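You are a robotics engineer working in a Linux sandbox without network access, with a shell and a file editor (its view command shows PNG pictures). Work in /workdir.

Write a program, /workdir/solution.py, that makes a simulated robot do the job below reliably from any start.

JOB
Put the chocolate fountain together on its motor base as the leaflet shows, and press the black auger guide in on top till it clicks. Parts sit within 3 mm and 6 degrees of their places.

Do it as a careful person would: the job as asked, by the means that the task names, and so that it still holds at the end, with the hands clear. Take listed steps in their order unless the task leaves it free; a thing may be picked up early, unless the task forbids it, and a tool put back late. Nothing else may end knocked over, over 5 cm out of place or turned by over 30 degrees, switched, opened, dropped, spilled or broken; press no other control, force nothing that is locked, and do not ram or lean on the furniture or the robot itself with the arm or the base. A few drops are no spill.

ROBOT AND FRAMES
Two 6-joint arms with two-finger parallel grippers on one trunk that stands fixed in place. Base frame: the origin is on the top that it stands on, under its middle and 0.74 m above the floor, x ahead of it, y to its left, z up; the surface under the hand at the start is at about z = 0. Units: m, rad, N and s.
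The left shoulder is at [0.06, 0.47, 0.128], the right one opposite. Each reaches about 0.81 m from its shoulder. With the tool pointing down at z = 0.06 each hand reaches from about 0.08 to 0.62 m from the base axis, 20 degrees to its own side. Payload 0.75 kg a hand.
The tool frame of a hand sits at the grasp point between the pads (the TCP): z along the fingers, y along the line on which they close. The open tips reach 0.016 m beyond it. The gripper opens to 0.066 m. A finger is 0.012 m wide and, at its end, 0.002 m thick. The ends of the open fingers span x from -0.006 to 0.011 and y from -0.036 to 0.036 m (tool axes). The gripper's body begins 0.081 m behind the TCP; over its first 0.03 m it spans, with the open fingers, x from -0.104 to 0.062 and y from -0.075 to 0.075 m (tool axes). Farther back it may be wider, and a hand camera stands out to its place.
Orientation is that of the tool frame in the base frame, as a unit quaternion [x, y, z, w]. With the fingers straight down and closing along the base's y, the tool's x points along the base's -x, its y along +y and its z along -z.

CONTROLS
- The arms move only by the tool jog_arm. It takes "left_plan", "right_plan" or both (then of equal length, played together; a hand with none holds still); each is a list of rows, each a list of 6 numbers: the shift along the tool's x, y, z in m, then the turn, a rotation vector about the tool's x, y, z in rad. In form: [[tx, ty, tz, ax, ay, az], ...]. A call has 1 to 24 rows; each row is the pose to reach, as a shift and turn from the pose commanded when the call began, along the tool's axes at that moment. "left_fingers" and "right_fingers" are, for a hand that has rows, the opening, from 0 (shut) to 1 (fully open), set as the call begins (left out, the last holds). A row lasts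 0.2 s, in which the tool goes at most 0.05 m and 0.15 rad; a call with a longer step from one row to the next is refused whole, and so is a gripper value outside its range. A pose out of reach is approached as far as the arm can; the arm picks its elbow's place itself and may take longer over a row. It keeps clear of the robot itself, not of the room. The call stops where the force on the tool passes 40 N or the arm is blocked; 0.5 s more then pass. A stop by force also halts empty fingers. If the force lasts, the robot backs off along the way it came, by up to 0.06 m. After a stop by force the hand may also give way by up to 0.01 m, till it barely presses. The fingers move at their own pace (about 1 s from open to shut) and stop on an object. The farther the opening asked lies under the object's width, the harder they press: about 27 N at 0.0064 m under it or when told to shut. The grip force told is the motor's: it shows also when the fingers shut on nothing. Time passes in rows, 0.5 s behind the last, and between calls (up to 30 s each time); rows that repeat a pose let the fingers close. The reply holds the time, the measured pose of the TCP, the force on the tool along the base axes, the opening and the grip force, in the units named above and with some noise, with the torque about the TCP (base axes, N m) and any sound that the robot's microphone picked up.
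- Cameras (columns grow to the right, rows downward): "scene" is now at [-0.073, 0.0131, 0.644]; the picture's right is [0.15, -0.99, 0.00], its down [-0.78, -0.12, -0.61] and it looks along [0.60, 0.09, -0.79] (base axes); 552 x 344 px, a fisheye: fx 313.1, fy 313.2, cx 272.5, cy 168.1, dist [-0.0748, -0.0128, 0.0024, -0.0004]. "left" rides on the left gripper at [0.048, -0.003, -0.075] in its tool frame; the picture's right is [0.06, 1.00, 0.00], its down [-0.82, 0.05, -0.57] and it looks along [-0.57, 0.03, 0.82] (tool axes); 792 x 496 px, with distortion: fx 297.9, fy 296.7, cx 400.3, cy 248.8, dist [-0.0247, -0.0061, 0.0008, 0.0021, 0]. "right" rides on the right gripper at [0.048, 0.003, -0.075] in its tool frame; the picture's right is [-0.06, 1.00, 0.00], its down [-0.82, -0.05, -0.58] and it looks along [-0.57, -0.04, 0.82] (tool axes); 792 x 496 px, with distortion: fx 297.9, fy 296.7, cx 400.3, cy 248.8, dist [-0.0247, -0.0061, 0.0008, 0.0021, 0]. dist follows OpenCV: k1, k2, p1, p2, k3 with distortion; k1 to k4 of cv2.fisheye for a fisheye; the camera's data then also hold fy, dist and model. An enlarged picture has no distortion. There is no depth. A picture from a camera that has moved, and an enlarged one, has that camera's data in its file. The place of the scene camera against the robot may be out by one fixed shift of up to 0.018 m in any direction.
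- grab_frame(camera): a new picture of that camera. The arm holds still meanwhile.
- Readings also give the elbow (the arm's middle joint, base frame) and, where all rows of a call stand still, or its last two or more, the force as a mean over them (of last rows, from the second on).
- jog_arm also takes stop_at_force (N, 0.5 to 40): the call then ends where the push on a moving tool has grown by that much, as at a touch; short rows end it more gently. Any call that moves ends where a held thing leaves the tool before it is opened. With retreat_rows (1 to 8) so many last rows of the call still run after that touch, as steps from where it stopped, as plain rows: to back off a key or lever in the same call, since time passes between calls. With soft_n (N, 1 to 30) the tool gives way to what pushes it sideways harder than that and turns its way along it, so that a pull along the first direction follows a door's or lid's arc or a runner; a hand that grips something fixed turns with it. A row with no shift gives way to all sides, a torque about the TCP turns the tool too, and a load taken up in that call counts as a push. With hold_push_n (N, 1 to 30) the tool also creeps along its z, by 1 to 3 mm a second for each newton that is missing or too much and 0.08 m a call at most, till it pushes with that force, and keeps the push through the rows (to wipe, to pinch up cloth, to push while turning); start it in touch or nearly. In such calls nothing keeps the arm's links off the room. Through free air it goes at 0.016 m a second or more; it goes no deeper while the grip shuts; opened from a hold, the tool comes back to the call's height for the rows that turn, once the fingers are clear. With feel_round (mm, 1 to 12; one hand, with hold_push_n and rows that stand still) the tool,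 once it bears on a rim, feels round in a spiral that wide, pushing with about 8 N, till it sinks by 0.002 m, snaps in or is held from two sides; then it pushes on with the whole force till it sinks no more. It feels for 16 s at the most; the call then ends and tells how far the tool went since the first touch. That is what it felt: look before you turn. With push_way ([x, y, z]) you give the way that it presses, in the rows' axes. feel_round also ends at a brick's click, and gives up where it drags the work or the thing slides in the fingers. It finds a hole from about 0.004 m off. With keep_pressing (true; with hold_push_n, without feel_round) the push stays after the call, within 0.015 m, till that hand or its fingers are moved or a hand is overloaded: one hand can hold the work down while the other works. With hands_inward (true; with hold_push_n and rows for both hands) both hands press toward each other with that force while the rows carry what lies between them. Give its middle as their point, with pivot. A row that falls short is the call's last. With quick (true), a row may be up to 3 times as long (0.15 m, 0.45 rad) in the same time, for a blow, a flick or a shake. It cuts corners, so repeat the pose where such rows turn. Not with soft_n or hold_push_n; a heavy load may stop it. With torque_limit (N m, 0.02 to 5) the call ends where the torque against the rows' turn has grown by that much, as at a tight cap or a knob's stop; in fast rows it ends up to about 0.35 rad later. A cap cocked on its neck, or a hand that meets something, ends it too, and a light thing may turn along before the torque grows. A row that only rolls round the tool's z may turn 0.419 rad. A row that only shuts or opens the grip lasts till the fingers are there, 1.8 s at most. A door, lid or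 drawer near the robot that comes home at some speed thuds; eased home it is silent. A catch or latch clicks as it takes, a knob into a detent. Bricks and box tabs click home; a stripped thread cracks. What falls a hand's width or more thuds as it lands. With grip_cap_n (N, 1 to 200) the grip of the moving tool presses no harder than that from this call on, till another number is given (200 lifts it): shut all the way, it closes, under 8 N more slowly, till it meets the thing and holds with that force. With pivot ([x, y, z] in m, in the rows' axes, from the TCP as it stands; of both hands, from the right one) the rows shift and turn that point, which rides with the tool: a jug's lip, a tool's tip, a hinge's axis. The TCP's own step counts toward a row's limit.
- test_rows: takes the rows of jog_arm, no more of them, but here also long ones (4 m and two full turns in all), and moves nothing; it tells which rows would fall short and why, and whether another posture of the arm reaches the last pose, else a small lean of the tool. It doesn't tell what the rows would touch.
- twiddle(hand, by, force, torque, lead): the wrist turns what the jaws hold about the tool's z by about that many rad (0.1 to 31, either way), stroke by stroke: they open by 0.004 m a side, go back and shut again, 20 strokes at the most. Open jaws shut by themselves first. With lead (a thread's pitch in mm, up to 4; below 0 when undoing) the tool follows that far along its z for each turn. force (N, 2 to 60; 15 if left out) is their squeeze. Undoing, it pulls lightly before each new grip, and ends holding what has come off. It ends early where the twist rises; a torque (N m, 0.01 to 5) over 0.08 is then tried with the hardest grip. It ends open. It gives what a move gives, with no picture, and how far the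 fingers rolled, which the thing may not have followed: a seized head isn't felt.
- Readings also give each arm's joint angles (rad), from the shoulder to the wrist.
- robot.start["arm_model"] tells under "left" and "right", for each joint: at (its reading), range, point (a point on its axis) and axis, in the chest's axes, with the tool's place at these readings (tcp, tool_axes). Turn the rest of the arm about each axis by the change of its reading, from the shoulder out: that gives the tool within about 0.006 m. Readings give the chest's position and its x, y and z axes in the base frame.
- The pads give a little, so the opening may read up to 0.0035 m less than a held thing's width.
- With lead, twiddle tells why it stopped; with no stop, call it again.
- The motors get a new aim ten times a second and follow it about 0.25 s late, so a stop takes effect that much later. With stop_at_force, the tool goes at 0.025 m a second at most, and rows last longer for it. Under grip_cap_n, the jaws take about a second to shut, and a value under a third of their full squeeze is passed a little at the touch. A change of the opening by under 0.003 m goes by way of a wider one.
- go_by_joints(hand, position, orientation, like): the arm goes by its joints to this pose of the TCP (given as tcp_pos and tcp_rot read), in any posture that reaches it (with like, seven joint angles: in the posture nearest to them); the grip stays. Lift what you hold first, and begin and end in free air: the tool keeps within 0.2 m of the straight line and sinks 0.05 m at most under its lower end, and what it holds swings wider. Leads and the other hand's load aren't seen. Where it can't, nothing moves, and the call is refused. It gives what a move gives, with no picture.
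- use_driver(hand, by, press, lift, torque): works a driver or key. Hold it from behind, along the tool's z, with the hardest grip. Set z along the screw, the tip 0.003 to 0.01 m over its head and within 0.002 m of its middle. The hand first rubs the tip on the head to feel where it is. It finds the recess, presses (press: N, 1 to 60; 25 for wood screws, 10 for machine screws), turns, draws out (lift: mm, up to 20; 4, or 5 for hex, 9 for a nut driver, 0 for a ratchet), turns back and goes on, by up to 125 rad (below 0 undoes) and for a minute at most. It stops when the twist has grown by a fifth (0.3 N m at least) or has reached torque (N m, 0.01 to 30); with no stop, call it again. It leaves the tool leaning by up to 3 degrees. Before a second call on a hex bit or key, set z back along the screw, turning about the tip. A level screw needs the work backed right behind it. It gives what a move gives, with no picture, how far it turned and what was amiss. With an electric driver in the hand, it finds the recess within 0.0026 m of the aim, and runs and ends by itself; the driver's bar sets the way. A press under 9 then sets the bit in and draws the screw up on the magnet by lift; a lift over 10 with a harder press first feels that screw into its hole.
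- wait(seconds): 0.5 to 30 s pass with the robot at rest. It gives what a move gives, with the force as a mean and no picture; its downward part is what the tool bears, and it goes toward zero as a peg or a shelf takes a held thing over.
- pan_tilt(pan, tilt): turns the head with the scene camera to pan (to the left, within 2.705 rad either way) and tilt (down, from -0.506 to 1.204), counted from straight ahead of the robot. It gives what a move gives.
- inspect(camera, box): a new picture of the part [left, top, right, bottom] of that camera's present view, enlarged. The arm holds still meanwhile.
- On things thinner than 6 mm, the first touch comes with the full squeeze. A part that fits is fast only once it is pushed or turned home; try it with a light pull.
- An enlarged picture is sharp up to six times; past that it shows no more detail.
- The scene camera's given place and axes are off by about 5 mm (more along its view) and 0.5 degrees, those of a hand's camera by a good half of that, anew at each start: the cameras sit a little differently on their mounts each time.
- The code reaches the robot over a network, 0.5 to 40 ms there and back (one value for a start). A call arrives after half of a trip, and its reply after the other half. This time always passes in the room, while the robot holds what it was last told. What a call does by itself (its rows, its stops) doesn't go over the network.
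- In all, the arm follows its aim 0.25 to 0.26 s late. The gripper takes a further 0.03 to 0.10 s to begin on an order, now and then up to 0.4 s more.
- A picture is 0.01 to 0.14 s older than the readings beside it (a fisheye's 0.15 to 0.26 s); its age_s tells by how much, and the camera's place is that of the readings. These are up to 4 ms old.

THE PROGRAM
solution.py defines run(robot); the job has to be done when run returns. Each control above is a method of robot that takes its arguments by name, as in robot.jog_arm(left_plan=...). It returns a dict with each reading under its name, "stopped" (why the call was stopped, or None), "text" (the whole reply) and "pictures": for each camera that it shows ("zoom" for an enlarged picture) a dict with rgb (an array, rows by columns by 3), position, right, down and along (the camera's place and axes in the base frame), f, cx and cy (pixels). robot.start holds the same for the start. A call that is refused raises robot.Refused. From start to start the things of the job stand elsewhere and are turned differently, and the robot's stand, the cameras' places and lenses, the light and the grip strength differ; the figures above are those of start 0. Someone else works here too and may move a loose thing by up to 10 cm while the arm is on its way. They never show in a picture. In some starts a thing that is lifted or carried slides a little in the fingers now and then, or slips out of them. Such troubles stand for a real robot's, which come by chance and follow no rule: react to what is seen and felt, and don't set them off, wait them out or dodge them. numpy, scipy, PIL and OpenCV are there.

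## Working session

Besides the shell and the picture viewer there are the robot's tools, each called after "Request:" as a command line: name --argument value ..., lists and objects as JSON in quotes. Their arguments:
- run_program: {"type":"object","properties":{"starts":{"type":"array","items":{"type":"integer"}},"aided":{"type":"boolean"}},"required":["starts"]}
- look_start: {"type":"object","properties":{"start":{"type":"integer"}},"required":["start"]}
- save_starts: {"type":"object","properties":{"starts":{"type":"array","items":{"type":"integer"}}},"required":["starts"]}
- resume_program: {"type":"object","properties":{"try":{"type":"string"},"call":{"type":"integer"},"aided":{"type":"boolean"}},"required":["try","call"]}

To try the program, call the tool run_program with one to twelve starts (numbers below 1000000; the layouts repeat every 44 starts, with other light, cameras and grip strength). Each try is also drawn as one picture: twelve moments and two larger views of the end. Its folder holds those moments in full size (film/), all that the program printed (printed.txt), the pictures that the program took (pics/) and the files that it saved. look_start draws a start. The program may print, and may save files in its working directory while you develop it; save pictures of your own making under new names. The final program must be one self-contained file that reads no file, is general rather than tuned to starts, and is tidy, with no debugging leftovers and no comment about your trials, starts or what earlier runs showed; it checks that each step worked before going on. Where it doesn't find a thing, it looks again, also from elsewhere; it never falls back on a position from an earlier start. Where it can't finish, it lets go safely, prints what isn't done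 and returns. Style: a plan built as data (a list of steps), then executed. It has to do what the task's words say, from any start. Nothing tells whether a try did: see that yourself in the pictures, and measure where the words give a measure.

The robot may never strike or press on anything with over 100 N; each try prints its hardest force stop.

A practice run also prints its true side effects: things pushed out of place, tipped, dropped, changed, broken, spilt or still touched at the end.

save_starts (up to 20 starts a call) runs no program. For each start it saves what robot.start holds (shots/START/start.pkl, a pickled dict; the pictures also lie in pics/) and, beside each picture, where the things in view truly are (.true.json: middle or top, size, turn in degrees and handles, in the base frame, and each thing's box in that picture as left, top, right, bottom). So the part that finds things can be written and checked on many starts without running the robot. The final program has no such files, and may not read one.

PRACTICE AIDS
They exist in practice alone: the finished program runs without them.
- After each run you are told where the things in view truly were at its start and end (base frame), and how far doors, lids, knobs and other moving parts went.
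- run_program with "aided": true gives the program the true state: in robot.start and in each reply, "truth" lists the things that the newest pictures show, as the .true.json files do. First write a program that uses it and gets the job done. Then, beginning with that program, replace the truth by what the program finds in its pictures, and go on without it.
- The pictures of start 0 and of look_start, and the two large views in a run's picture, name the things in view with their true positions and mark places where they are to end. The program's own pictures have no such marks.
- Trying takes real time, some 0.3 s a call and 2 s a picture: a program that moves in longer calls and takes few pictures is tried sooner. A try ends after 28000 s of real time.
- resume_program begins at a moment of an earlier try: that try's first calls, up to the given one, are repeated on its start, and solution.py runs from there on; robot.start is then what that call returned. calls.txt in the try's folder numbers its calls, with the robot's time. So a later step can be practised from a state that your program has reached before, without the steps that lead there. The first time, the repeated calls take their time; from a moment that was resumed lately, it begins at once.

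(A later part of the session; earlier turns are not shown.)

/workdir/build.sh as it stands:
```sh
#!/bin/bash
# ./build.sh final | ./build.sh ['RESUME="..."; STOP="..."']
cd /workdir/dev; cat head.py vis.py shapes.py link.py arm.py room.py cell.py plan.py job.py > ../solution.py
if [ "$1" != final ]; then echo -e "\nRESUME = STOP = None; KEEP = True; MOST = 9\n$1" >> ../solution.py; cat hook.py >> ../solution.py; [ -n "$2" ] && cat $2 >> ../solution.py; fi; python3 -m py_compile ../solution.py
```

```bash
cd /workdir/dev; cat arm.py room.py link.py; cat drop.py hook.py
```

```text
class Trouble(Exception):
    """Something went wrong that a new try may mend."""


def divided(corners, counts):
    """A joint path with each of its legs cut into so many pieces."""
    legs = [np.linspace(a, b, count, endpoint=False) for a, b, count in zip(corners, corners[1:], counts)]
    return np.vstack(legs + [corners[-1]])


class Arm:
    """One arm: its readings, what the cameras have shown of their errors, and its moves."""

    STIFFNESS = np.array([80, 230, 240, 27, 74, 27])
    ERROR_SIZE = np.array([0.02, 0.015, 0.015, 0.05, 0.03, 0.05, 0.008, 0.008])
    ERROR_DRIFT = np.array([0.002, 0.005, 0.005, 0.015, 0.01, 0.01, 0.001, 0.001])

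    def __init__(self, robot, side):
        self.robot, self.side = robot, side
        model, chest = robot.start["arm_model"][side], np.array(robot.start["chest position"])
        self.nominal, self.linkage = Linkage(model, chest), Linkage(model, chest)
        self.offsets = np.zeros(6)
        self.doubt = np.diag(self.ERROR_SIZE ** 2)
        self.slack = np.array([0.003, 0.007, 0.006, 0.004, 0.002, 0.003])
        self.lag = np.zeros(6)
        self.clicked, self.held_width = False, None
        self.read(robot.start)
        self.aim = self.corrected_at = self.q
        self.mount = inverse(self.nominal.tool(self.q)) @ camera_pose(robot.start["pictures"][side])
        self.mount_error = np.eye(4)

    def read(self, reply):
        """Take the joint angles from a reply, refined by the finer reading of the tool's pose."""
        def reading(name):
            return np.array(reply[f"{self.side}_{name}"])

        q = reading("joint angles")[JOINTS] * self.nominal.signs
        T = self.nominal.tool(q)
        R = Rotation.from_quat(reading("tcp_rot")).as_matrix()
        miss = difference(T, pose(reading("tcp_pos"), R))
        weights = np.repeat([20.0, 1.0], 3)
        J = self.nominal.jacobian(q) * weights[:, None]
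        self.q = q + np.linalg.solve(J.T @ J + np.eye(6), J.T @ (miss * weights))
        self.gap, self.force = float(reading("finger_gap")), reading("ft_force")
        self.clicked |= bool(re.search(r"heard.*(snap|click)", reply["text"]))
        if "left the tool" in (reply.get("stopped") or ""):
            self.held_width = None

    @property
    def holds(self):
        """Whether the fingers still have what they shut on."""
        return self.held_width is not None and self.gap > max(self.held_width - 0.008, 0.003)

    @property
    def joints(self):
        return self.q + self.offsets

    @property
    def lead(self):
        """How far the motors' aim has to lie above the arm to bear its weight."""
        return np.clip(self.aim - self.q - self.lag, -0.05, 0.05)

    @property
    def tool(self):
        return self.linkage.tool(self.joints)

    def balls(self):
        return self.linkage.balls(self.joints, self.gap)

    def true_camera(self, given):
        """The best knowledge of the hand camera's pose, from the pose that its picture gives."""
        return self.tool @ inverse(self.mount_error) @ inverse(self.nominal.tool(self.q)) @ given

    def correct(self, local, true, noise):
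        """Learn the arm's errors from the true origin and axis of a frame given in the tool's frame."""
        travel = min(1.0, 0.1 + np.linalg.norm(self.q - self.corrected_at))
        self.doubt = self.doubt + np.diag((travel * self.ERROR_DRIFT) ** 2)
        self.corrected_at = self.q
        J = np.c_[self.linkage.jacobian(self.joints, local[:3, 3])[:5], np.eye(5, 2)]
        gain = self.doubt @ J.T @ np.linalg.inv(J @ self.doubt @ J.T + np.diag(np.square(noise)))
        change = gain @ way_to(self.tool @ local, true)[:5]
        self.doubt = self.doubt - gain @ J @ self.doubt
        self.offsets = self.offsets + change[:6]
        self.linkage.shoulder = self.linkage.shoulder + np.r_[change[6:], 0]

    def jog(self, rows, fingers=None, **options):
        options[f"{self.side}_plan"] = np.asarray(rows, float).tolist()
        if fingers is not None:
            options[f"{self.side}_fingers"] = fingers
        reply = self.robot.jog_arm(**options)
        self.read(reply)
        return reply

    def set_gap(self, gap):
        self.jog(np.zeros((2, 6)), min(gap / OPEN_GAP, 1.0))
        self.held_width = None if gap else self.gap

    def aim_at(self, q):
        """Give the motors a known aim close to where they are."""
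        T, like = self.nominal.tool(q), np.zeros(7)
        like[JOINTS] = q * self.nominal.signs
        self.aim, self.lag = q, np.zeros(6)
        try:
            self.read(self.robot.go_by_joints(hand=self.side, position=T[:3, 3].tolist(), like=like.tolist(),
                                              orientation=Rotation.from_matrix(T[:3, :3]).as_quat().tolist()))
        except self.robot.Refused:
            self.jog(np.zeros((1, 6)))

    def strides(self, path):
        """The length of each leg of a joint path, in rows at travelling speed."""
        T = self.linkage.tool(path)
        turns = rotation_vector(T[1:, :3, :3] @ np.swapaxes(T[:-1, :3, :3], 1, 2))
        return np.max([np.linalg.norm(np.diff(T[:, :3, 3], axis=0), axis=1) / 0.035,
                       np.linalg.norm(turns, axis=1) / 0.095, abs(np.diff(path, axis=0)).max(1) / 0.15], axis=0)

    def paced(self, path, speed):
        """The joint path from here, cut into rows that go at this share of the travelling speed."""
        dense = divided([self.joints, *path], [30] * len(path))
        rows = np.r_[0, np.cumsum(self.strides(dense))] / speed
        marks = np.linspace(0, rows[-1], int(rows[-1]) + 2)[1:]
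        return np.array([np.interp(marks, rows, joint) for joint in dense.T]).T

    def go(self, path, speed=1.0):
        """Go along a joint path, taking up the slack of each joint that turns back."""
        aims, last, lead = [self.aim], self.joints, self.lead
        for q in self.paced(path, speed):
            moving = abs(q - last) > 2e-4
            self.lag, last = np.where(moving, np.sign(q - last) * self.slack, self.lag), np.where(moving, q, last)
            aims.append(q - self.offsets + lead + self.lag)
        self.play(aims + [aims[-1]] * (1 + min(2, len(aims) // 3)), lead)

    def play(self, aims, lead):
        """Give the motors one aim after the other. Where the arm is stopped, it stays there with this lead."""
        aims = divided(aims, (self.strides(np.array(aims)) / 1.3).astype(int) + 1)
        poses = self.nominal.tool(aims)
        for first in range(0, len(poses) - 1, 24):
            rows = inverse(poses[first]) @ poses[first + 1:first + 25]
            stopped = self.jog(np.c_[rows[:, :3, 3], rotation_vector(rows[:, :3, :3])])["stopped"]
            self.aim = aims[first + len(rows)]
            if stopped or abs(self.aim - self.q).max() > 0.3:
                self.aim_at(self.q + lead)
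                raise Trouble(f"the {self.side} arm didn't get there: {stopped or 'it fell short'}")

    def path_through(self, local, goals):
        """A joint path that takes a frame on the tool straight through the origins and axes of the goals."""
        q, path = self.joints, []
        weights = np.array([1, 1, 1, 0.15, 0.15, 0.03])
        for goal in goals:
            start = self.linkage.tool(q) @ local
            way = way_to(start, goal)
            count = int(np.linalg.norm(way * weights) / 0.01) + 1
            for aim in [nudged(start, way * k / count) for k in range(1, count + 1)]:
                for _ in range(3):
                    J = self.linkage.jacobian(q, local[:3, 3]) * weights[:, None]
                    miss = way_to(self.linkage.tool(q) @ local, aim) * weights
                    q = q + np.linalg.solve(J.T @ J + 0.008 ** 2 * np.eye(6), J.T @ miss)
                path.append(q)
        return path

    def gauge(self):
        """Measure each joint's slack under the present load, by a small swing up and back."""
        swing = np.array([0.012, 0.016, 0.016, 0.016, -0.016, 0.016])
        self.aim_at(self.aim)
        for _ in range(2):
            self.go([self.joints - swing], 0.15)
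            before = self.q
            self.go([self.joints + swing], 0.15)
            short = 1 - (self.q - before) / swing
            self.slack = np.clip(self.slack + short * abs(swing) / 2, 0.001, 0.03)
            self.lag = np.sign(swing) * self.slack
            if short.max() < 0.75:
                break

    def land(self, local, goal):
        """Back off a little and come down on the goal. The joints then trail their aims alike each time."""
        above, target = (self.path_through(local, [raised(goal, height)])[-1] for height in (0.007, 0.0))
        run = target - above
        way = np.where(abs(run) > 0.002, np.sign(run), np.where(self.lag < 0, -1, 1))
        start = target - way * np.maximum(abs(run), 0.005)
        self.go([start, target], 0.12)

    def bring(self, local, goal, tolerance=0.002, speed=0.35):
        """Take a frame on the tool straight to the goal through free air."""
        if np.linalg.norm(way_to(self.tool @ local, goal)[:3]) > 0.005:
            self.go(self.path_through(local, [goal]), speed)
        for attempt in range(4):
            miss = np.linalg.norm(way_to(self.tool @ local, goal)[:3] * (1, 1, 0.5))
            if miss < tolerance:
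                return
            if attempt > 1 and miss > 0.006:
                raise Trouble(f"something is in the {self.side} hand's way")
            self.land(local, goal)

    def press(self, force, seconds, **options):
        """Creep straight down till the tool pushes with this force, then ease off."""
        lower = self.path_through(np.eye(4), [raised(self.tool, -0.005)])[-1] - self.joints + self.aim
        way = unit((inverse(self.nominal.tool(self.aim)) @ self.nominal.tool(lower))[:3, 3])
        lead = self.lead
        self.jog(np.zeros((round(seconds / 0.2), 6)), hold_push_n=force, push_way=way.tolist(), **options)
        self.aim_at(self.q + lead)

    def press_to_click(self, forces):
        """Bear straight down on what the tool rests on, harder and harder till it clicks, then ease off."""
        rest, lead, start = self.aim - self.lag, self.lead, self.tool @ pose(PADS)
        give = -self.linkage.jacobian(self.joints, PADS)[2] / self.STIFFNESS
        for force in forces:
            aside = np.linalg.norm(way_to(start, self.tool @ pose(PADS))[:2])
            if self.clicked or aside > 0.004:
                break
            aim = rest + give * force + np.clip(give * force, -self.slack, self.slack)
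            self.play(divided([self.aim, aim, aim], (2, 2)), lead)
        self.aim_at(self.q + lead)


# ---------------------------------------------------------------- planning

LEANS = np.arange(-8, 9) * 0.14
ROLLS = np.arange(-2, 3) * 0.2
HEADINGS = np.arange(-12, 12) * np.pi / 12
CLUTTER_HEIGHT = 0.065
SIDE_LIMIT = 0.575


class Room:
    """What an arm has to keep clear of: upright cylinders, the other arm, and whatever surrounds the work area."""

    def __init__(self, cylinders, fence, other_arm):
        self.cylinders = np.array(cylinders, float)
        self.fence = fence
        self.other_arm = other_arm

    def beyond(self, points):
        """How far the points lie outside the work area, and how far of that is away from the robot."""
        outside = points[..., :2] @ self.fence[:, :2].T + self.fence[:, 2]
        return outside.max(-1), outside[..., self.fence[:, 0] > 0.7].max(-1, initial=-1)

    def gaps(self, points, width=0.0, skip=None):
        """The distance from points, or level discs of this radius, to the nearest thing."""
        x, y, z = np.moveaxis(points[..., None, :3], -1, 0)
        cx, cy, radius, top = self.cylinders.T
        gaps = np.hypot(np.maximum(np.hypot(x - cx, y - cy) - radius - width, 0), np.maximum(z - top, 0))
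        if skip is not None:
            gaps = np.where(skip, 1.0, gaps)
        outside, ahead = self.beyond(points)
        clutter = np.clip(CLUTTER_HEIGHT + 1.5 * (ahead + width - 0.02), CLUTTER_HEIGHT, 0.27)
        around = np.hypot(np.maximum(0.04 - outside - width, 0), np.maximum(points[..., 2] - clutter, 0))
        return np.min([gaps.min(-1), around, SIDE_LIMIT - abs(points[..., 1]) - width], axis=0)

    def clearances(self, linkage, q, gap=OPEN_GAP):
        """The room around each of the arm's balls. The fingers may touch what stands in line with the pads."""
        balls = linkage.balls(q, gap)
        pads = linkage.tool(q)[..., :2, :] @ np.r_[PADS, 1]
        skip = np.zeros(balls.shape[:-1] + (len(self.cylinders),), bool)
        skip[..., FINGERS, :] = np.linalg.norm(pads[..., None, None, :] - self.cylinders[:, :2], axis=-1) < 0.012
        skip[..., UPPER_ARM, :] = np.linalg.norm(self.cylinders[:, :2] - linkage.shoulder[:2], axis=1) < 0.03
        room = np.minimum(self.gaps(balls, skip=skip), balls[..., 2] + 0.005)
        room[..., HAND] = np.minimum(room[..., HAND], ball_gaps(balls[..., HAND, :], balls[..., UPPER_ARM, :]) - 0.01)
        return np.minimum(room, ball_gaps(balls, self.other_arm) - 0.01) - balls[..., 3]

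    def postures(self, linkage, tools, way, gap, sights=()):
        """The cost of coming down onto each of the tool poses by way of these shifts, and the joints at their start.

        sights: pairs of points and an eye from which the arm shouldn't hide them."""
        shifts = divided([*way, np.zeros(3)], [2] * len(way))
        q, (low, high) = linkage.solve(pose(shifts) @ tools[..., None, :, :]), linkage.limits
        usable = ((q > low) & (q < high)).all((-2, -1)) & (abs(np.diff(q, axis=-2)).max((-2, -1)) < 0.7)
        cost, good = np.full(usable.shape, np.inf), q[usable]
        if len(good):
            room = self.clearances(linkage, good, gap).min((1, 2))
            _, _, elbow, _, wrist, _ = good.min(1).T
            cost[usable] = (0.4 * good[:, -1, 3] ** 2 + 0.2 * good[:, -1, 5] ** 2
                            + shortfall(wrist, 0.5) + shortfall(elbow - linkage.bend, 0.75)
                            + np.where(room > 0.004, 1.5 * shortfall(room, 0.025), np.inf))
            for points, eye in sights:
                cost[usable] += 2 * Balls(linkage.balls(good[:, -1], gap / 2)).hides(points, eye).mean(1) ** 2
        return cost, q[..., 0, :]

    def route(self, linkage, start, goal, gap=OPEN_GAP, load=None):
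        """The shortest clear joint path among some simple ones. load: the held part's frame and shape."""
        def room(q):
            around = self.clearances(linkage, q, gap)
            if load is None:
                return around
            T, shape = linkage.tool(q) @ load[0], load[1]
            axis = T[:, None, :3, 3] + T[:, None, :3, 2] * np.linspace(0, shape.height, 3)[:, None]
            below = axis - UP * shape.radius * np.hypot(T[:, 0, 2], T[:, 1, 2])[:, None, None]
            others = ball_gaps(axis, self.other_arm), ball_gaps(axis, linkage.balls(q)[:, UPPER_ARM])
            return np.c_[around, self.gaps(below, shape.radius), below[..., 2], np.minimum(*others) - shape.radius,
< truncated lines 291-366 >
...2, 4]] = self.bend + LEAST_KNEE, LEAST_WRIST_BEND

    def links(self, q):
        """The upper arm's corner, the elbow, the wrist and the tool's pose."""
        q = np.moveaxis(q, -1, 0)
        waist = about(2, q[0])
        corner = self.shoulder + waist @ about(1, q[1]) @ UP * self.upper * np.cos(self.bend)
        elbow = self.shoulder + waist @ about(1, q[1] + self.bend) @ UP * self.upper
        forearm = waist @ about(1, q[1] + q[2])
        wrist = elbow + forearm @ UP * self.fore
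        R = forearm @ about(2, q[3]) @ about(1, q[4]) @ about(2, q[5])
        return corner, elbow, wrist, pose(wrist + R @ UP * self.hand, R)

    def tool(self, q):
        return self.links(q)[3]

    def solve(self, T):
        """Joint angles for tool poses; NaN where out of reach."""
        x, y, z = np.moveaxis(T[..., :3, 3] - T[..., :3, 2] * self.hand - self.shoulder, -1, 0)
        cosine = (x * x + y * y + z * z - self.upper ** 2 - self.fore ** 2) / (2 * self.upper * self.fore)
        knee = np.arccos(np.where(abs(cosine) < 1, cosine, np.nan))
        rise = np.arctan2(np.hypot(x, y), z) - np.arctan2(self.fore * np.sin(knee), self.upper + self.fore * cosine)
        waist = np.arctan2(y, x)
        W = about(1, -rise - knee) @ about(2, -waist) @ T[..., :3, :3]
        roll = np.arctan2(W[..., 1, 2], W[..., 0, 2])
        W = about(2, -roll) @ W
        return np.stack([waist, rise - self.bend, knee + self.bend, roll, np.arctan2(W[..., 0, 2], W[..., 2, 2]),
                         np.arctan2(W[..., 1, 0], W[..., 1, 1])], -1)

    def jacobian(self, q, point=(0, 0, 0)):
        """How a point of the tool shifts and turns with each joint."""
        T, moved = self.tool(q), self.tool(q + 1e-5 * np.eye(6))
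        shifts = (moved - T)[:, :3] @ np.r_[point, 1]
        return np.c_[shifts, rotation_vector(moved[:, :3, :3] @ T[:3, :3].T)].T * 1e5

    def balls(self, q, gap=OPEN_GAP):
        """Balls (x, y, z, radius) that cover the fingers, the hand's body, the forearm and the upper arm."""
        corner, elbow, wrist, T = self.links(q)
        finger = FINGER_BALLS + (0, gap / 2, 0, 0)
        hand = np.vstack([finger, finger * (1, -1, 1, 1), BODY_BALLS])
        centres = [hand[:, :3] @ np.swapaxes(T[..., :3, :3], -1, -2) + T[..., None, :3, 3]]
        for low, high in ((wrist, elbow), (self.shoulder + 0 * corner, corner)):
            centres.append(low[..., None, :] + np.linspace(0.2, 1, 5)[:, None] * (high - low)[..., None, :])
        centres = np.concatenate(centres, -2)
        radii = np.broadcast_to(np.r_[hand[:, 3], [0.035] * 10][:, None], centres.shape[:-1] + (1,))
        return np.concatenate([centres, radii], -1)

    def bearing(self, point):
        return np.arctan2(point[1] - self.shoulder[1], point[0] - self.shoulder[0])

# forced drops, to practise the recovery
_start = int(re.search(r'start(\d+)', os.getcwd())[1]); _drops = list(DROPS.get(_start, [])) if not RESUME else []
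_go = Arm.go
def go(self, path, speed=1.0):
    job, who = DBG['job'], sys._getframe(1).f_code.co_name
    if job.move and job.move.arm is self and _drops and _drops[0][0] == job.move.step.part:
        _, phase, x = _drops[0]
        if who == ('travel' if phase == 'carry' else 'pick'):
            rows = self.paced(path, speed); k = len(rows) if phase == 'tilt' else max(1, int(len(rows) * x)); _go(self, list(rows[:k]), speed)
            if phase == 'tilt':
                goals = [self.tool @ pose(PADS, about(1, a)) @ pose(-PADS) for a in np.linspace(0, x, 8)]; q = self.linkage.solve(np.array(goals))
                lo, hi = self.linkage.limits; ok = np.cumprod(((q > lo) & (q < hi)).all(1)).astype(bool); _go(self, list(q[ok]), 0.5)
            say('MOVED DROP', _drops.pop(0), fm(apply(self.tool, PADS), d=0), 'tilt %.0f' % np.degrees(tilt_of(self.tool @ job.move.grip)))
            self.jog(np.zeros((3, 6)), min(1, (self.gap + 0.025) / OPEN_GAP)); self.jog(np.zeros((2, 6)), 0.0); self.held_width = None
            raise Trouble('dropped')
    return _go(self, path, speed) if who == 'gauge' else _named[who](self, path, speed) if who in _named else _go(self, path, speed)
_named = {}
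for _n in ('travel', 'pick', 'bring', 'land', 'approach', 'rise', 'put_back'):
    exec(f"def {_n}_(s, p, v): return _go(s, p, v)\n_named['{_n}'] = {_n}_")
Arm.go = go
_find = Cell.find
def find(self, name, camera, view, starts):
    _find(self, name, camera, view, starts)
    if name in ('crown', 'auger guide', 'column') and len(starts) == 1:
        keep = dict(self.poses); rivals = [f for f in _cands(self, view, name, starts) if name not in keep or np.linalg.norm(f.pose[:2, 3] - keep[name][:2, 3]) > 0.05]
        if rivals: say('RIVAL', name, '%.2f' % rivals[0].score); self.confirm(name, camera, upright(rivals[0].pose), 0.008); self.poses = keep
Cell.find = find


# ================================================================ DEBUG (not in the final program)
import pickle, os, sys, time, traceback, io
TRUE = {'motor base': 'fountain motor base', 'basin': 'fountain basin', 'column': 'fountain column'}
DBG = dict(truth={}, n=0, calls=0, job=None, step=None, t0=time.time())
def fm(v, k=1e3, d=1): return "[" + " ".join(f"{x*k:.{d}f}" for x in np.ravel(v)) + "]"
_log = open("dbg.txt", "w")
_print = print
def say(*a): _print(f"c{DBG['calls']}", *a, file=_log, flush=True)
def _overlay(view, shape, T, others):
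    im = cv2.cvtColor(np.uint8(view.rgb), cv2.COLOR_RGB2BGR)
    for u in view.project(outline(view, shape, T, others, 7)[0]): cv2.circle(im, tuple(int(x) for x in np.round(u * 16)), 14, (0, 0, 255), -1, cv2.LINE_AA, 4)
    return im
def _seat(fit, shape):
    job, step = DBG['job'], DBG['step']
    txt = " SEAT " + fm(-way_to(fit.pose, job.planner.goal(step))[:5], d=1)
    a, b = (DBG['truth'].get(TRUE.get(k, k)) for k in (step.part, step.host))
    if a and b:
        mid = apply(fit.pose, UP * shape.height / 2) - apply(job.cell.poses[step.host], UP * SHAPES[step.host].height / 2)
        txt += " ERR " + fm(mid - (np.array(a['centre']) - b['centre'])) + f" tilt {a['tilt']}"
    return txt + " A " + ' '.join(DBG.pop('anch', []))
_blend = blend
def blend(views, shape, T, prior, sigma, others):
    fit = _blend(views, shape, T, prior, sigma, others)
    say(f"#{DBG['n']} {sys._getframe(1).f_code.co_name} {DBG['step'].part} score {fit.score:.2f} n{fit.count} moved {fm(way_to(prior, fit.pose)[:5])} sd {fm(np.sqrt(np.diag(fit.spread))[:3])}" + _seat(fit, shape))
    return fit
_seek = seek
def seek(views, shape, starts, half, sigma, others=()):
    t = time.process_time(); fit = _seek(views, shape, starts, half, sigma, others); DBG['n'] += 1
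    name = next((k for k, s in SHAPES.items() if s is shape), type(shape).__name__); who = sys._getframe(1).f_code.co_name
    txt = f"#{DBG['n']} {who} {name} score {fit.score:.2f} n{fit.count} moved {fm(way_to(starts[len(starts) // 2 * (len(starts) == 41)], fit.pose)[:5])}"
    job, step = DBG['job'], DBG['step']
    if who == 'see_on_tower': txt += _seat(fit, shape)
    if who == 'confirm': txt += ' at ' + fm(along(fit.pose, shape.height / 2), d=0) + ' tilt %.0f' % np.degrees(np.arccos(np.clip(fit.pose[2, 2], -1, 1)))
    if who not in ('anchor', 'sight'): say(txt)
    os.makedirs("dbg", exist_ok=True)
    for k, v in enumerate(views): cv2.imwrite(f"dbg/{DBG['n']:03d}_{k}.jpg", _overlay(v, shape, fit.pose, others))
    if KEEP:
        pickle.dump(dict(name=name, who=who, pics=[(cv2.imencode('.png', np.uint8(v.rgb))[1], v.f, v.cx, v.cy, v.camera) for v in views], starts=starts, half=half, sigma=sigma, pose=fit.pose, score=fit.score,
                         truth=DBG['truth'], poses=job and job.cell.poses, tower=job and job.cell.tower, raw=[getattr(v, 'raw', v.camera) for v in views], others=[(next((k for k, s in SHAPES.items() if s is o), None) or o.balls, T) for o, T in others]), open(f"dbg/{DBG['n']:03d}.pkl", "wb"))
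    return fit
_cands = Cell.candidates
def candidates(self, view, name, starts, step=0.003):
    t = time.process_time(); fits = _cands(self, view, name, starts, step); DBG['n'] += 1; h = SHAPES[name].height / 2
    say(f"#{DBG['n']} candidates {name} {len(starts)} {time.process_time() - t:.0f}s", ' '.join(f"{f.score:.2f}{fm(along(f.pose, h)[:2], d=0)}{np.degrees(np.arccos(np.clip(f.pose[2, 2], -1, 1))):.0f}" for f in fits[:4]), 'true', (DBG['truth'].get(TRUE.get(name, name)) or {}).get('centre'))
    os.makedirs("dbg", exist_ok=True)
    if fits and len(starts) > 3:
        cv2.imwrite(f"dbg/{DBG['n']:03d}_0.jpg", _overlay(view, SHAPES[name], fits[0].pose, []))
        pickle.dump(dict(name=name, who='candidates', pics=[(cv2.imencode('.png', np.uint8(view.rgb))[1], view.f, view.cx, view.cy, view.camera)], truth=DBG['truth'], poses=self.poses, tower=self.tower, others=[(next((k for k, s in SHAPES.items() if s is o), None) or o.balls, T) for o, T in self.bodies([name])]), open(f"dbg/{DBG['n']:03d}.pkl", "wb"))
    return fits
Cell.candidates = candidates
class Counted:
    def __init__(s, robot): s.robot = robot; s.start = robot.start; s.Refused = robot.Refused
    def __getattr__(s, name):
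        def call(**k):
            try: r = getattr(s.robot, name)(**k)
            except s.Refused as e: DBG['calls'] += 1; say("STOPPED refused", name, str(e)[:150]); raise
            DBG['calls'] += 1; DBG['last'] = r
            for t in r.get('truth') or []:
                old = DBG['truth'].get(t['name']); DBG['truth'][t['name']] = t; job = DBG['job']
                mine = job and job.move and TRUE.get(job.move.step.part, job.move.step.part) == t['name']
                if old and not mine and (np.linalg.norm(np.subtract(old['centre'], t['centre'])) > 0.004 or abs(old['tilt'] - t['tilt']) > 3): say("MOVED", t['name'], old['centre'], t['centre'], 'tilt', t['tilt'])
            if r.get('stopped'): say("STOPPED", name, r['stopped'].replace('; the commanded pose is now the measured one', ''))
            for line in r['text'].split('\n'):
                if any(w in line.lower() for w in ('sound', 'click', 'thud', 'heard', 'felt')): say("TEXT", line[:300])
            return r
        return call
def _wrap(cls, name, after):
    old = getattr(cls, name)
    def new(self, *a, **k):
        c = DBG['calls']; r = old(self, *a, **k); after(self, r, DBG['calls'] - c, *a, **k); return r
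    setattr(cls, name, new)
_wrap(Arm, 'go', lambda s, r, n, path, *a, **k: sys._getframe(2).f_code.co_name not in ('gauge',) and say(" ", s.side, sys._getframe(2).f_code.co_name, "miss", fm(way_to(s.tool, s.linkage.tool(path[-1]))[:5]), "F", fm(s.force, 1), "gap", fm(s.gap)))
_wrap(Arm, 'gauge', lambda s, r, n: say('  gauge', n, fm(s.slack), 'q', fm(s.q, 1, 2), 'lead', fm(s.lead)))
_aim_at = Arm.aim_at
def aim_at(self, q):
    b, F, t = self.tool, self.force, DBG.get('last', {}).get('time', 0); _aim_at(self, q); say('  aim_at', sys._getframe(1).f_code.co_name, 'moved', fm(way_to(b, self.tool)[:3]), 'F', fm(F, 1), fm(self.force, 1), 'dt %.1f' % (DBG['last']['time'] - t))
Arm.aim_at = aim_at
_wrap(Arm, 'press', lambda s, r, n, *a, **k: say("  press", a, k or '', "F", fm(s.force, 1), "gap", fm(s.gap), "z %.1f" % (s.tool[2, 3] * 1e3)))
_wrap(Arm, 'play', lambda s, r, n, *a: sys._getframe(2).f_code.co_name == 'press_to_click' and say('  bear F', fm(s.force, 1), 'pads', fm(apply(s.tool, PADS)), 'gap', fm(s.gap)))
_wrap(Arm, 'set_gap', lambda s, r, n, o: say("  fingers", s.side, "%.3f" % o, "gap", fm(s.gap)))
_approach = Job.approach
def approach(self, r):
    say("move", r.step.part, f"{r.cost:.2f}", r.arm.side, fm(r.start, 1, 2), fm(r.end, 1, 2), fm(r.way, d=0), 'lean %.0f' % np.degrees(np.arctan2(-r.grip[0, 2], -r.grip[2, 2]))); _approach(self, r)
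Job.approach = approach
_wrap(Job, 'note_grip', lambda s, r, n, T: sys._getframe(2).f_code.co_name == 'check_grip' and say('  pads at', fm(apply(inverse(s.move.grip), PADS)), 'up %.3f' % T[2, 2]))
_anchor = Cell.anchor
def anchor(self, view, host, half=0.0):
    b = view.raw = view.camera; r = _anchor(self, view, host, half); T = DBG['job'].planner.goal(DBG['step'])
    DBG.setdefault('anch', []).append(fm(way_to(T, view.camera @ inverse(b) @ T)[:3]) if r else 'no'); return r
Cell.anchor = anchor
_settle = Cell.settle
def settle(self):
    b = {h: a.tool for h, a in self.arms.items()}; _settle(self)
    d = {h: way_to(b[h], a.tool)[:3] for h, a in self.arms.items()}
    if max(abs(x).max() for x in d.values()) > 0.0008: say("  creep", *[fm(x) for x in d.values()])
Cell.settle = settle
def _dump(job, tag):
    st = dict(arms={h: {k: v for k, v in a.__dict__.items() if k not in ('robot', 'nominal', 'linkage')} | dict(shoulder=a.linkage.shoulder) for h, a in job.cell.arms.items()},
              cell={k: v for k, v in job.cell.__dict__.items() if k not in ('robot', 'arms', 'first_edges')}, origin=job.origin,
              move=job.move and dict(job.move._asdict(), arm=job.move.arm.side, step=job.move.step._asdict()),
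              start=job.robot.start, dbg=dict(n=DBG['n'], calls=DBG['calls'], truth=DBG['truth']), done=tag, attempt=DBG['attempt'])
    os.path.exists('edges.npy') or np.save('edges.npy', np.float16(job.cell.first_edges))
    pickle.dump(st, open(f"state_{DBG['calls']}.pkl", "wb")); say("=====", tag, f"state_{DBG['calls']} real {time.time()-DBG['t0']:.0f}s cpu {time.process_time():.0f}s", {h: fm(a.offsets, d=0) for h, a in job.cell.arms.items()})
_put_on = Job.put_on
def put_on(self, step, attempt):
    if step.part in self.cell.tower: return
    if attempt < DBG.get('skip', 0): raise Trouble('(resumed)')
    DBG['skip'] = 0; DBG['step'], DBG['attempt'] = step, attempt; _dump(self, 'again' if attempt else step.part)
    if STOP == step.part or attempt > MOST: raise SystemExit
    return _put_on(self, step, attempt)
Job.put_on = put_on
def print(*a):
    if 'resumed' not in a[0]: _print(*a); say("TROUBLE", *a)
_init, _prepare = Job.__init__, Job.prepare
def init(self, robot):
    robot = Counted(robot); st = None
    if RESUME: st = pickle.load(open(RESUME, 'rb')); now = robot.start; robot.start = st['start']
    _init(self, robot); DBG['job'] = self
    if st:
        self.cell.__dict__.update(st['cell']); DBG.update(st['dbg']); self.origin = st['origin']; DBG['skip'] = st['attempt']; self.cell.first_edges = np.float32(np.load(os.path.dirname(RESUME) + '/edges.npy')); m = st['move']
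        self.move = m and Move(**dict(m, arm=self.cell.arms[m['arm']], step=Step(**m['step'])))
        for h, a in self.cell.arms.items(): a.linkage.shoulder = st['arms'][h].pop('shoulder'); a.__dict__.update(st['arms'][h])
Job.__init__ = init
Job.prepare = lambda self, attempt: None if RESUME else _prepare(self, attempt)
_run = run
def run(robot):
    try: _run(robot)
    except SystemExit: pass
    except Exception: say('Traceback', ' / '.join(l.strip() for l in traceback.format_exc().split('\n') if l.startswith('  File') or not l.startswith(' ')).replace('File "solution.py", ', '')); print('EXC')
    say("END", f"real {time.time()-DBG['t0']:.0f}s")
```

```bash
cd /workdir; sed -n 68,120p dev/room.py; sed -n 1,36p dev/link.py; cat sum.py; ./build.sh 'DROPS={0:[("auger","tilt",0.5)],1:[("column","tilt",-0.5)],2:[("auger","lift",0.7),("crown","tilt",-0.9)],3:[("basin","carry",0.6),("column","lift",1),("auger guide","tilt",-0.7)],9:[("auger","carry",0.5),("large tier","carry",0.5)],12:[("column","carry",0.5),("crown","carry",0.4)],18:[("medium tier","carry",1),("crown","tilt",0.9),("auger guide","carry",0.4)],21:[("auger","lift",1),("small tier","carry",0.7),("auger guide","lift",1)]}; MOST=3' drop.py
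```

```text
        def room(q):
            around = self.clearances(linkage, q, gap)
            if load is None:
                return around
            T, shape = linkage.tool(q) @ load[0], load[1]
            axis = T[:, None, :3, 3] + T[:, None, :3, 2] * np.linspace(0, shape.height, 3)[:, None]
            below = axis - UP * shape.radius * np.hypot(T[:, 0, 2], T[:, 1, 2])[:, None, None]
            others = ball_gaps(axis, self.other_arm), ball_gaps(axis, linkage.balls(q)[:, UPPER_ARM])
            return np.c_[around, self.gaps(below, shape.radius), below[..., 2], np.minimum(*others) - shape.radius,
                         0.1 * (T[:, 2, 2] - 0.5)]

        def lifted(q, shoulder, elbow):
            pitch = q[4] + (q[1] + q[2] - shoulder - elbow) * np.cos(q[3])
            return np.clip([q[0], shoulder, elbow, q[3], pitch, q[5]], *linkage.limits)

        def length(path):
            return (abs(np.diff(path, axis=0)) * (1, 1, 1, 0.5, 0.5, 0.5)).max(1).sum()

        def clear(path):
            legs = (np.linspace(a, b, int(length([a, b]) / 0.04) + 2) for a, b in zip(path, path[1:]))
            return all((room(leg) >= needed).all() for leg in legs)

        needed = np.minimum(room(np.array([start, goal])).min(0) - 0.003, 0.025)
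        paths = [[start, goal]]
        for shoulder, elbow in itertools.product(np.arange(-0.8, 0.81, 0.16), np.arange(0.8, 2.41, 0.2)):
            first, middle, last = (lifted(q, shoulder, elbow) for q in (start, (start + goal) / 2, goal))
            paths += [[start, *stops, goal] for stops in ([first], [middle], [last], [first, last])]
        path = next(filter(clear, sorted(paths, key=length)), None)
        if path is None:
            chance = np.random.default_rng(0)
            stops = start + chance.random((1500, 1)) * (goal - start) + chance.normal(0, 0.4, (1500, 6))
            stops = np.clip(stops, *linkage.limits)
            stops = stops[(room(stops) >= needed).all(1)][:150]
            firsts, lasts = ([q for q in stops if clear([end, q])] for end in (start, goal))
            paths = [[start, first, last, goal] for first in firsts for last in lasts]
            path = next(filter(clear, sorted(paths, key=length)[:200]), None)
        return path and path[1:]


def ball_gaps(points, balls):
    """The distance from each point to the surface of the nearest ball."""
    apart = np.linalg.norm(points[..., :, None, :3] - balls[..., None, :, :3], axis=-1)
    return (apart - balls[..., None, :, 3]).min(-1)


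def shortfall(value, wanted):
    return np.maximum(0, 1 - value / wanted) ** 2


# ---------------------------------------------------------------- arms

JOINTS = [0, 1, 3, 4, 5, 6]
OPEN_GAP = 0.066
LEAST_KNEE, LEAST_WRIST_BEND = 0.38, 0.22
PADS = np.array([0.003, 0.0, 0.010])
FINGER_BALLS = np.array([(3, 3, 9, 6), (3, 5, -3, 9), (3, 8, -20, 13), (-10, 12, -42, 13), (15, 12, -42, 13),
                         (-15, 14, -63, 15), (20, 14, -63, 15)]) / 1000
BODY_BALLS = np.array([(49, 0, -78, 15), (-85, -12, -122, 32), (-85, 12, -122, 32), (0, 0, -145, 36), (0, 0, -200, 40)]
                      + [(x, y, -100, 23) for x in (-13, 13) for y in (-58, -20, 20, 58)]) / 1000
FINGERS = slice(0, 2 * len(FINGER_BALLS))
HAND = slice(0, FINGERS.stop + len(BODY_BALLS))
UPPER_ARM = slice(-5, None)


def tool_axes(heading, lean):
    """The tool pointing down, leaning toward the heading, its fingers closing level."""
    return about(2, heading) @ about(1, np.pi - lean)


class Linkage:
    """An arm's kinematics: waist, shoulder, elbow and a roll-pitch-roll wrist. All of it works on arrays."""

    def __init__(self, model, chest):
        points = np.array(model["point"])
        self.shoulder = points[1] + chest
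        self.signs = np.ones(6)
        self.signs[[0, 3, 5]] = np.sign(model["axis"][0][2])
        upper = points[3] - points[1]
        self.upper = np.linalg.norm(upper)
        self.fore = np.linalg.norm(points[5] - points[3])
        self.hand = np.linalg.norm(model["tcp"] - points[5])
        waist = self.signs[0] * model["at"][0]
        self.bend = np.arctan2(upper[:2] @ (np.cos(waist), np.sin(waist)), upper[2]) - model["at"][1]
#!/usr/bin/env python3
import sys,glob,re
pre=sys.argv[1] if len(sys.argv)>1 else sorted(glob.glob('/workdir/runs/*'))[-1].split('/')[-1][:3]
dirs=[d for d in sorted(glob.glob('/workdir/runs/*')) if d.split('/')[-1][:3]>=pre and (len(sys.argv)<3 or d.split('/')[-1][:3]<=sys.argv[2])]
for d in dirs:
    try: L=open(d+'/dbg.txt').read().split('\n')
    except OSError: continue
    out=[]; notes=[]; cur=None
    for l in L:
        if '=====' in l:
            m=re.match(r'c(\d+) ===== (.*) state',l); cur=dict(n=m[2].split()[-1][:5] if 'tier' not in m[2] else m[2][:5],c=int(m[1]),p=0,f=0,seat='',side='',low=1); out.append(cur)
        elif cur:
            if ' move ' in l: cur['side']+='L' if ' left ' in l else 'R'
            if re.search(r'press \([47],',l): cur['p']+=1; cur['f']+='feel' in l
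            m=re.search(r'(sight|check_grip|look_before_grip|see_on_tower) .* score ([\d.]+)',l)
            if m: cur['low']=min(cur['low'],float(m[2]))
            m=re.search(r'see_on_tower .*SEAT \[(\S+) (\S+) (\S+) (\S+) (\S+)\]',l)
            if m: v=[float(x) for x in m.groups()]; cur['seat']='%.1f/%.1f/%.0f'%((v[0]**2+v[1]**2)**.5,v[2],(v[3]**2+v[4]**2)**.5)
        if any(w in l for w in ('TROUBLE','Traceback','TEXT','END','MOVED')) or ('STOPPED' in l and 'sank and bears' not in l): notes.append(l[:260])
    print(d.split('/')[-1],' | '.join(f"{c['n']} {c['side']} p{c['p']}{'f%d'%c['f'] if c['f'] else ''} {c['low']:.2f} {c['seat']}" for c in out))
    for n in notes: print('     ',n)
```

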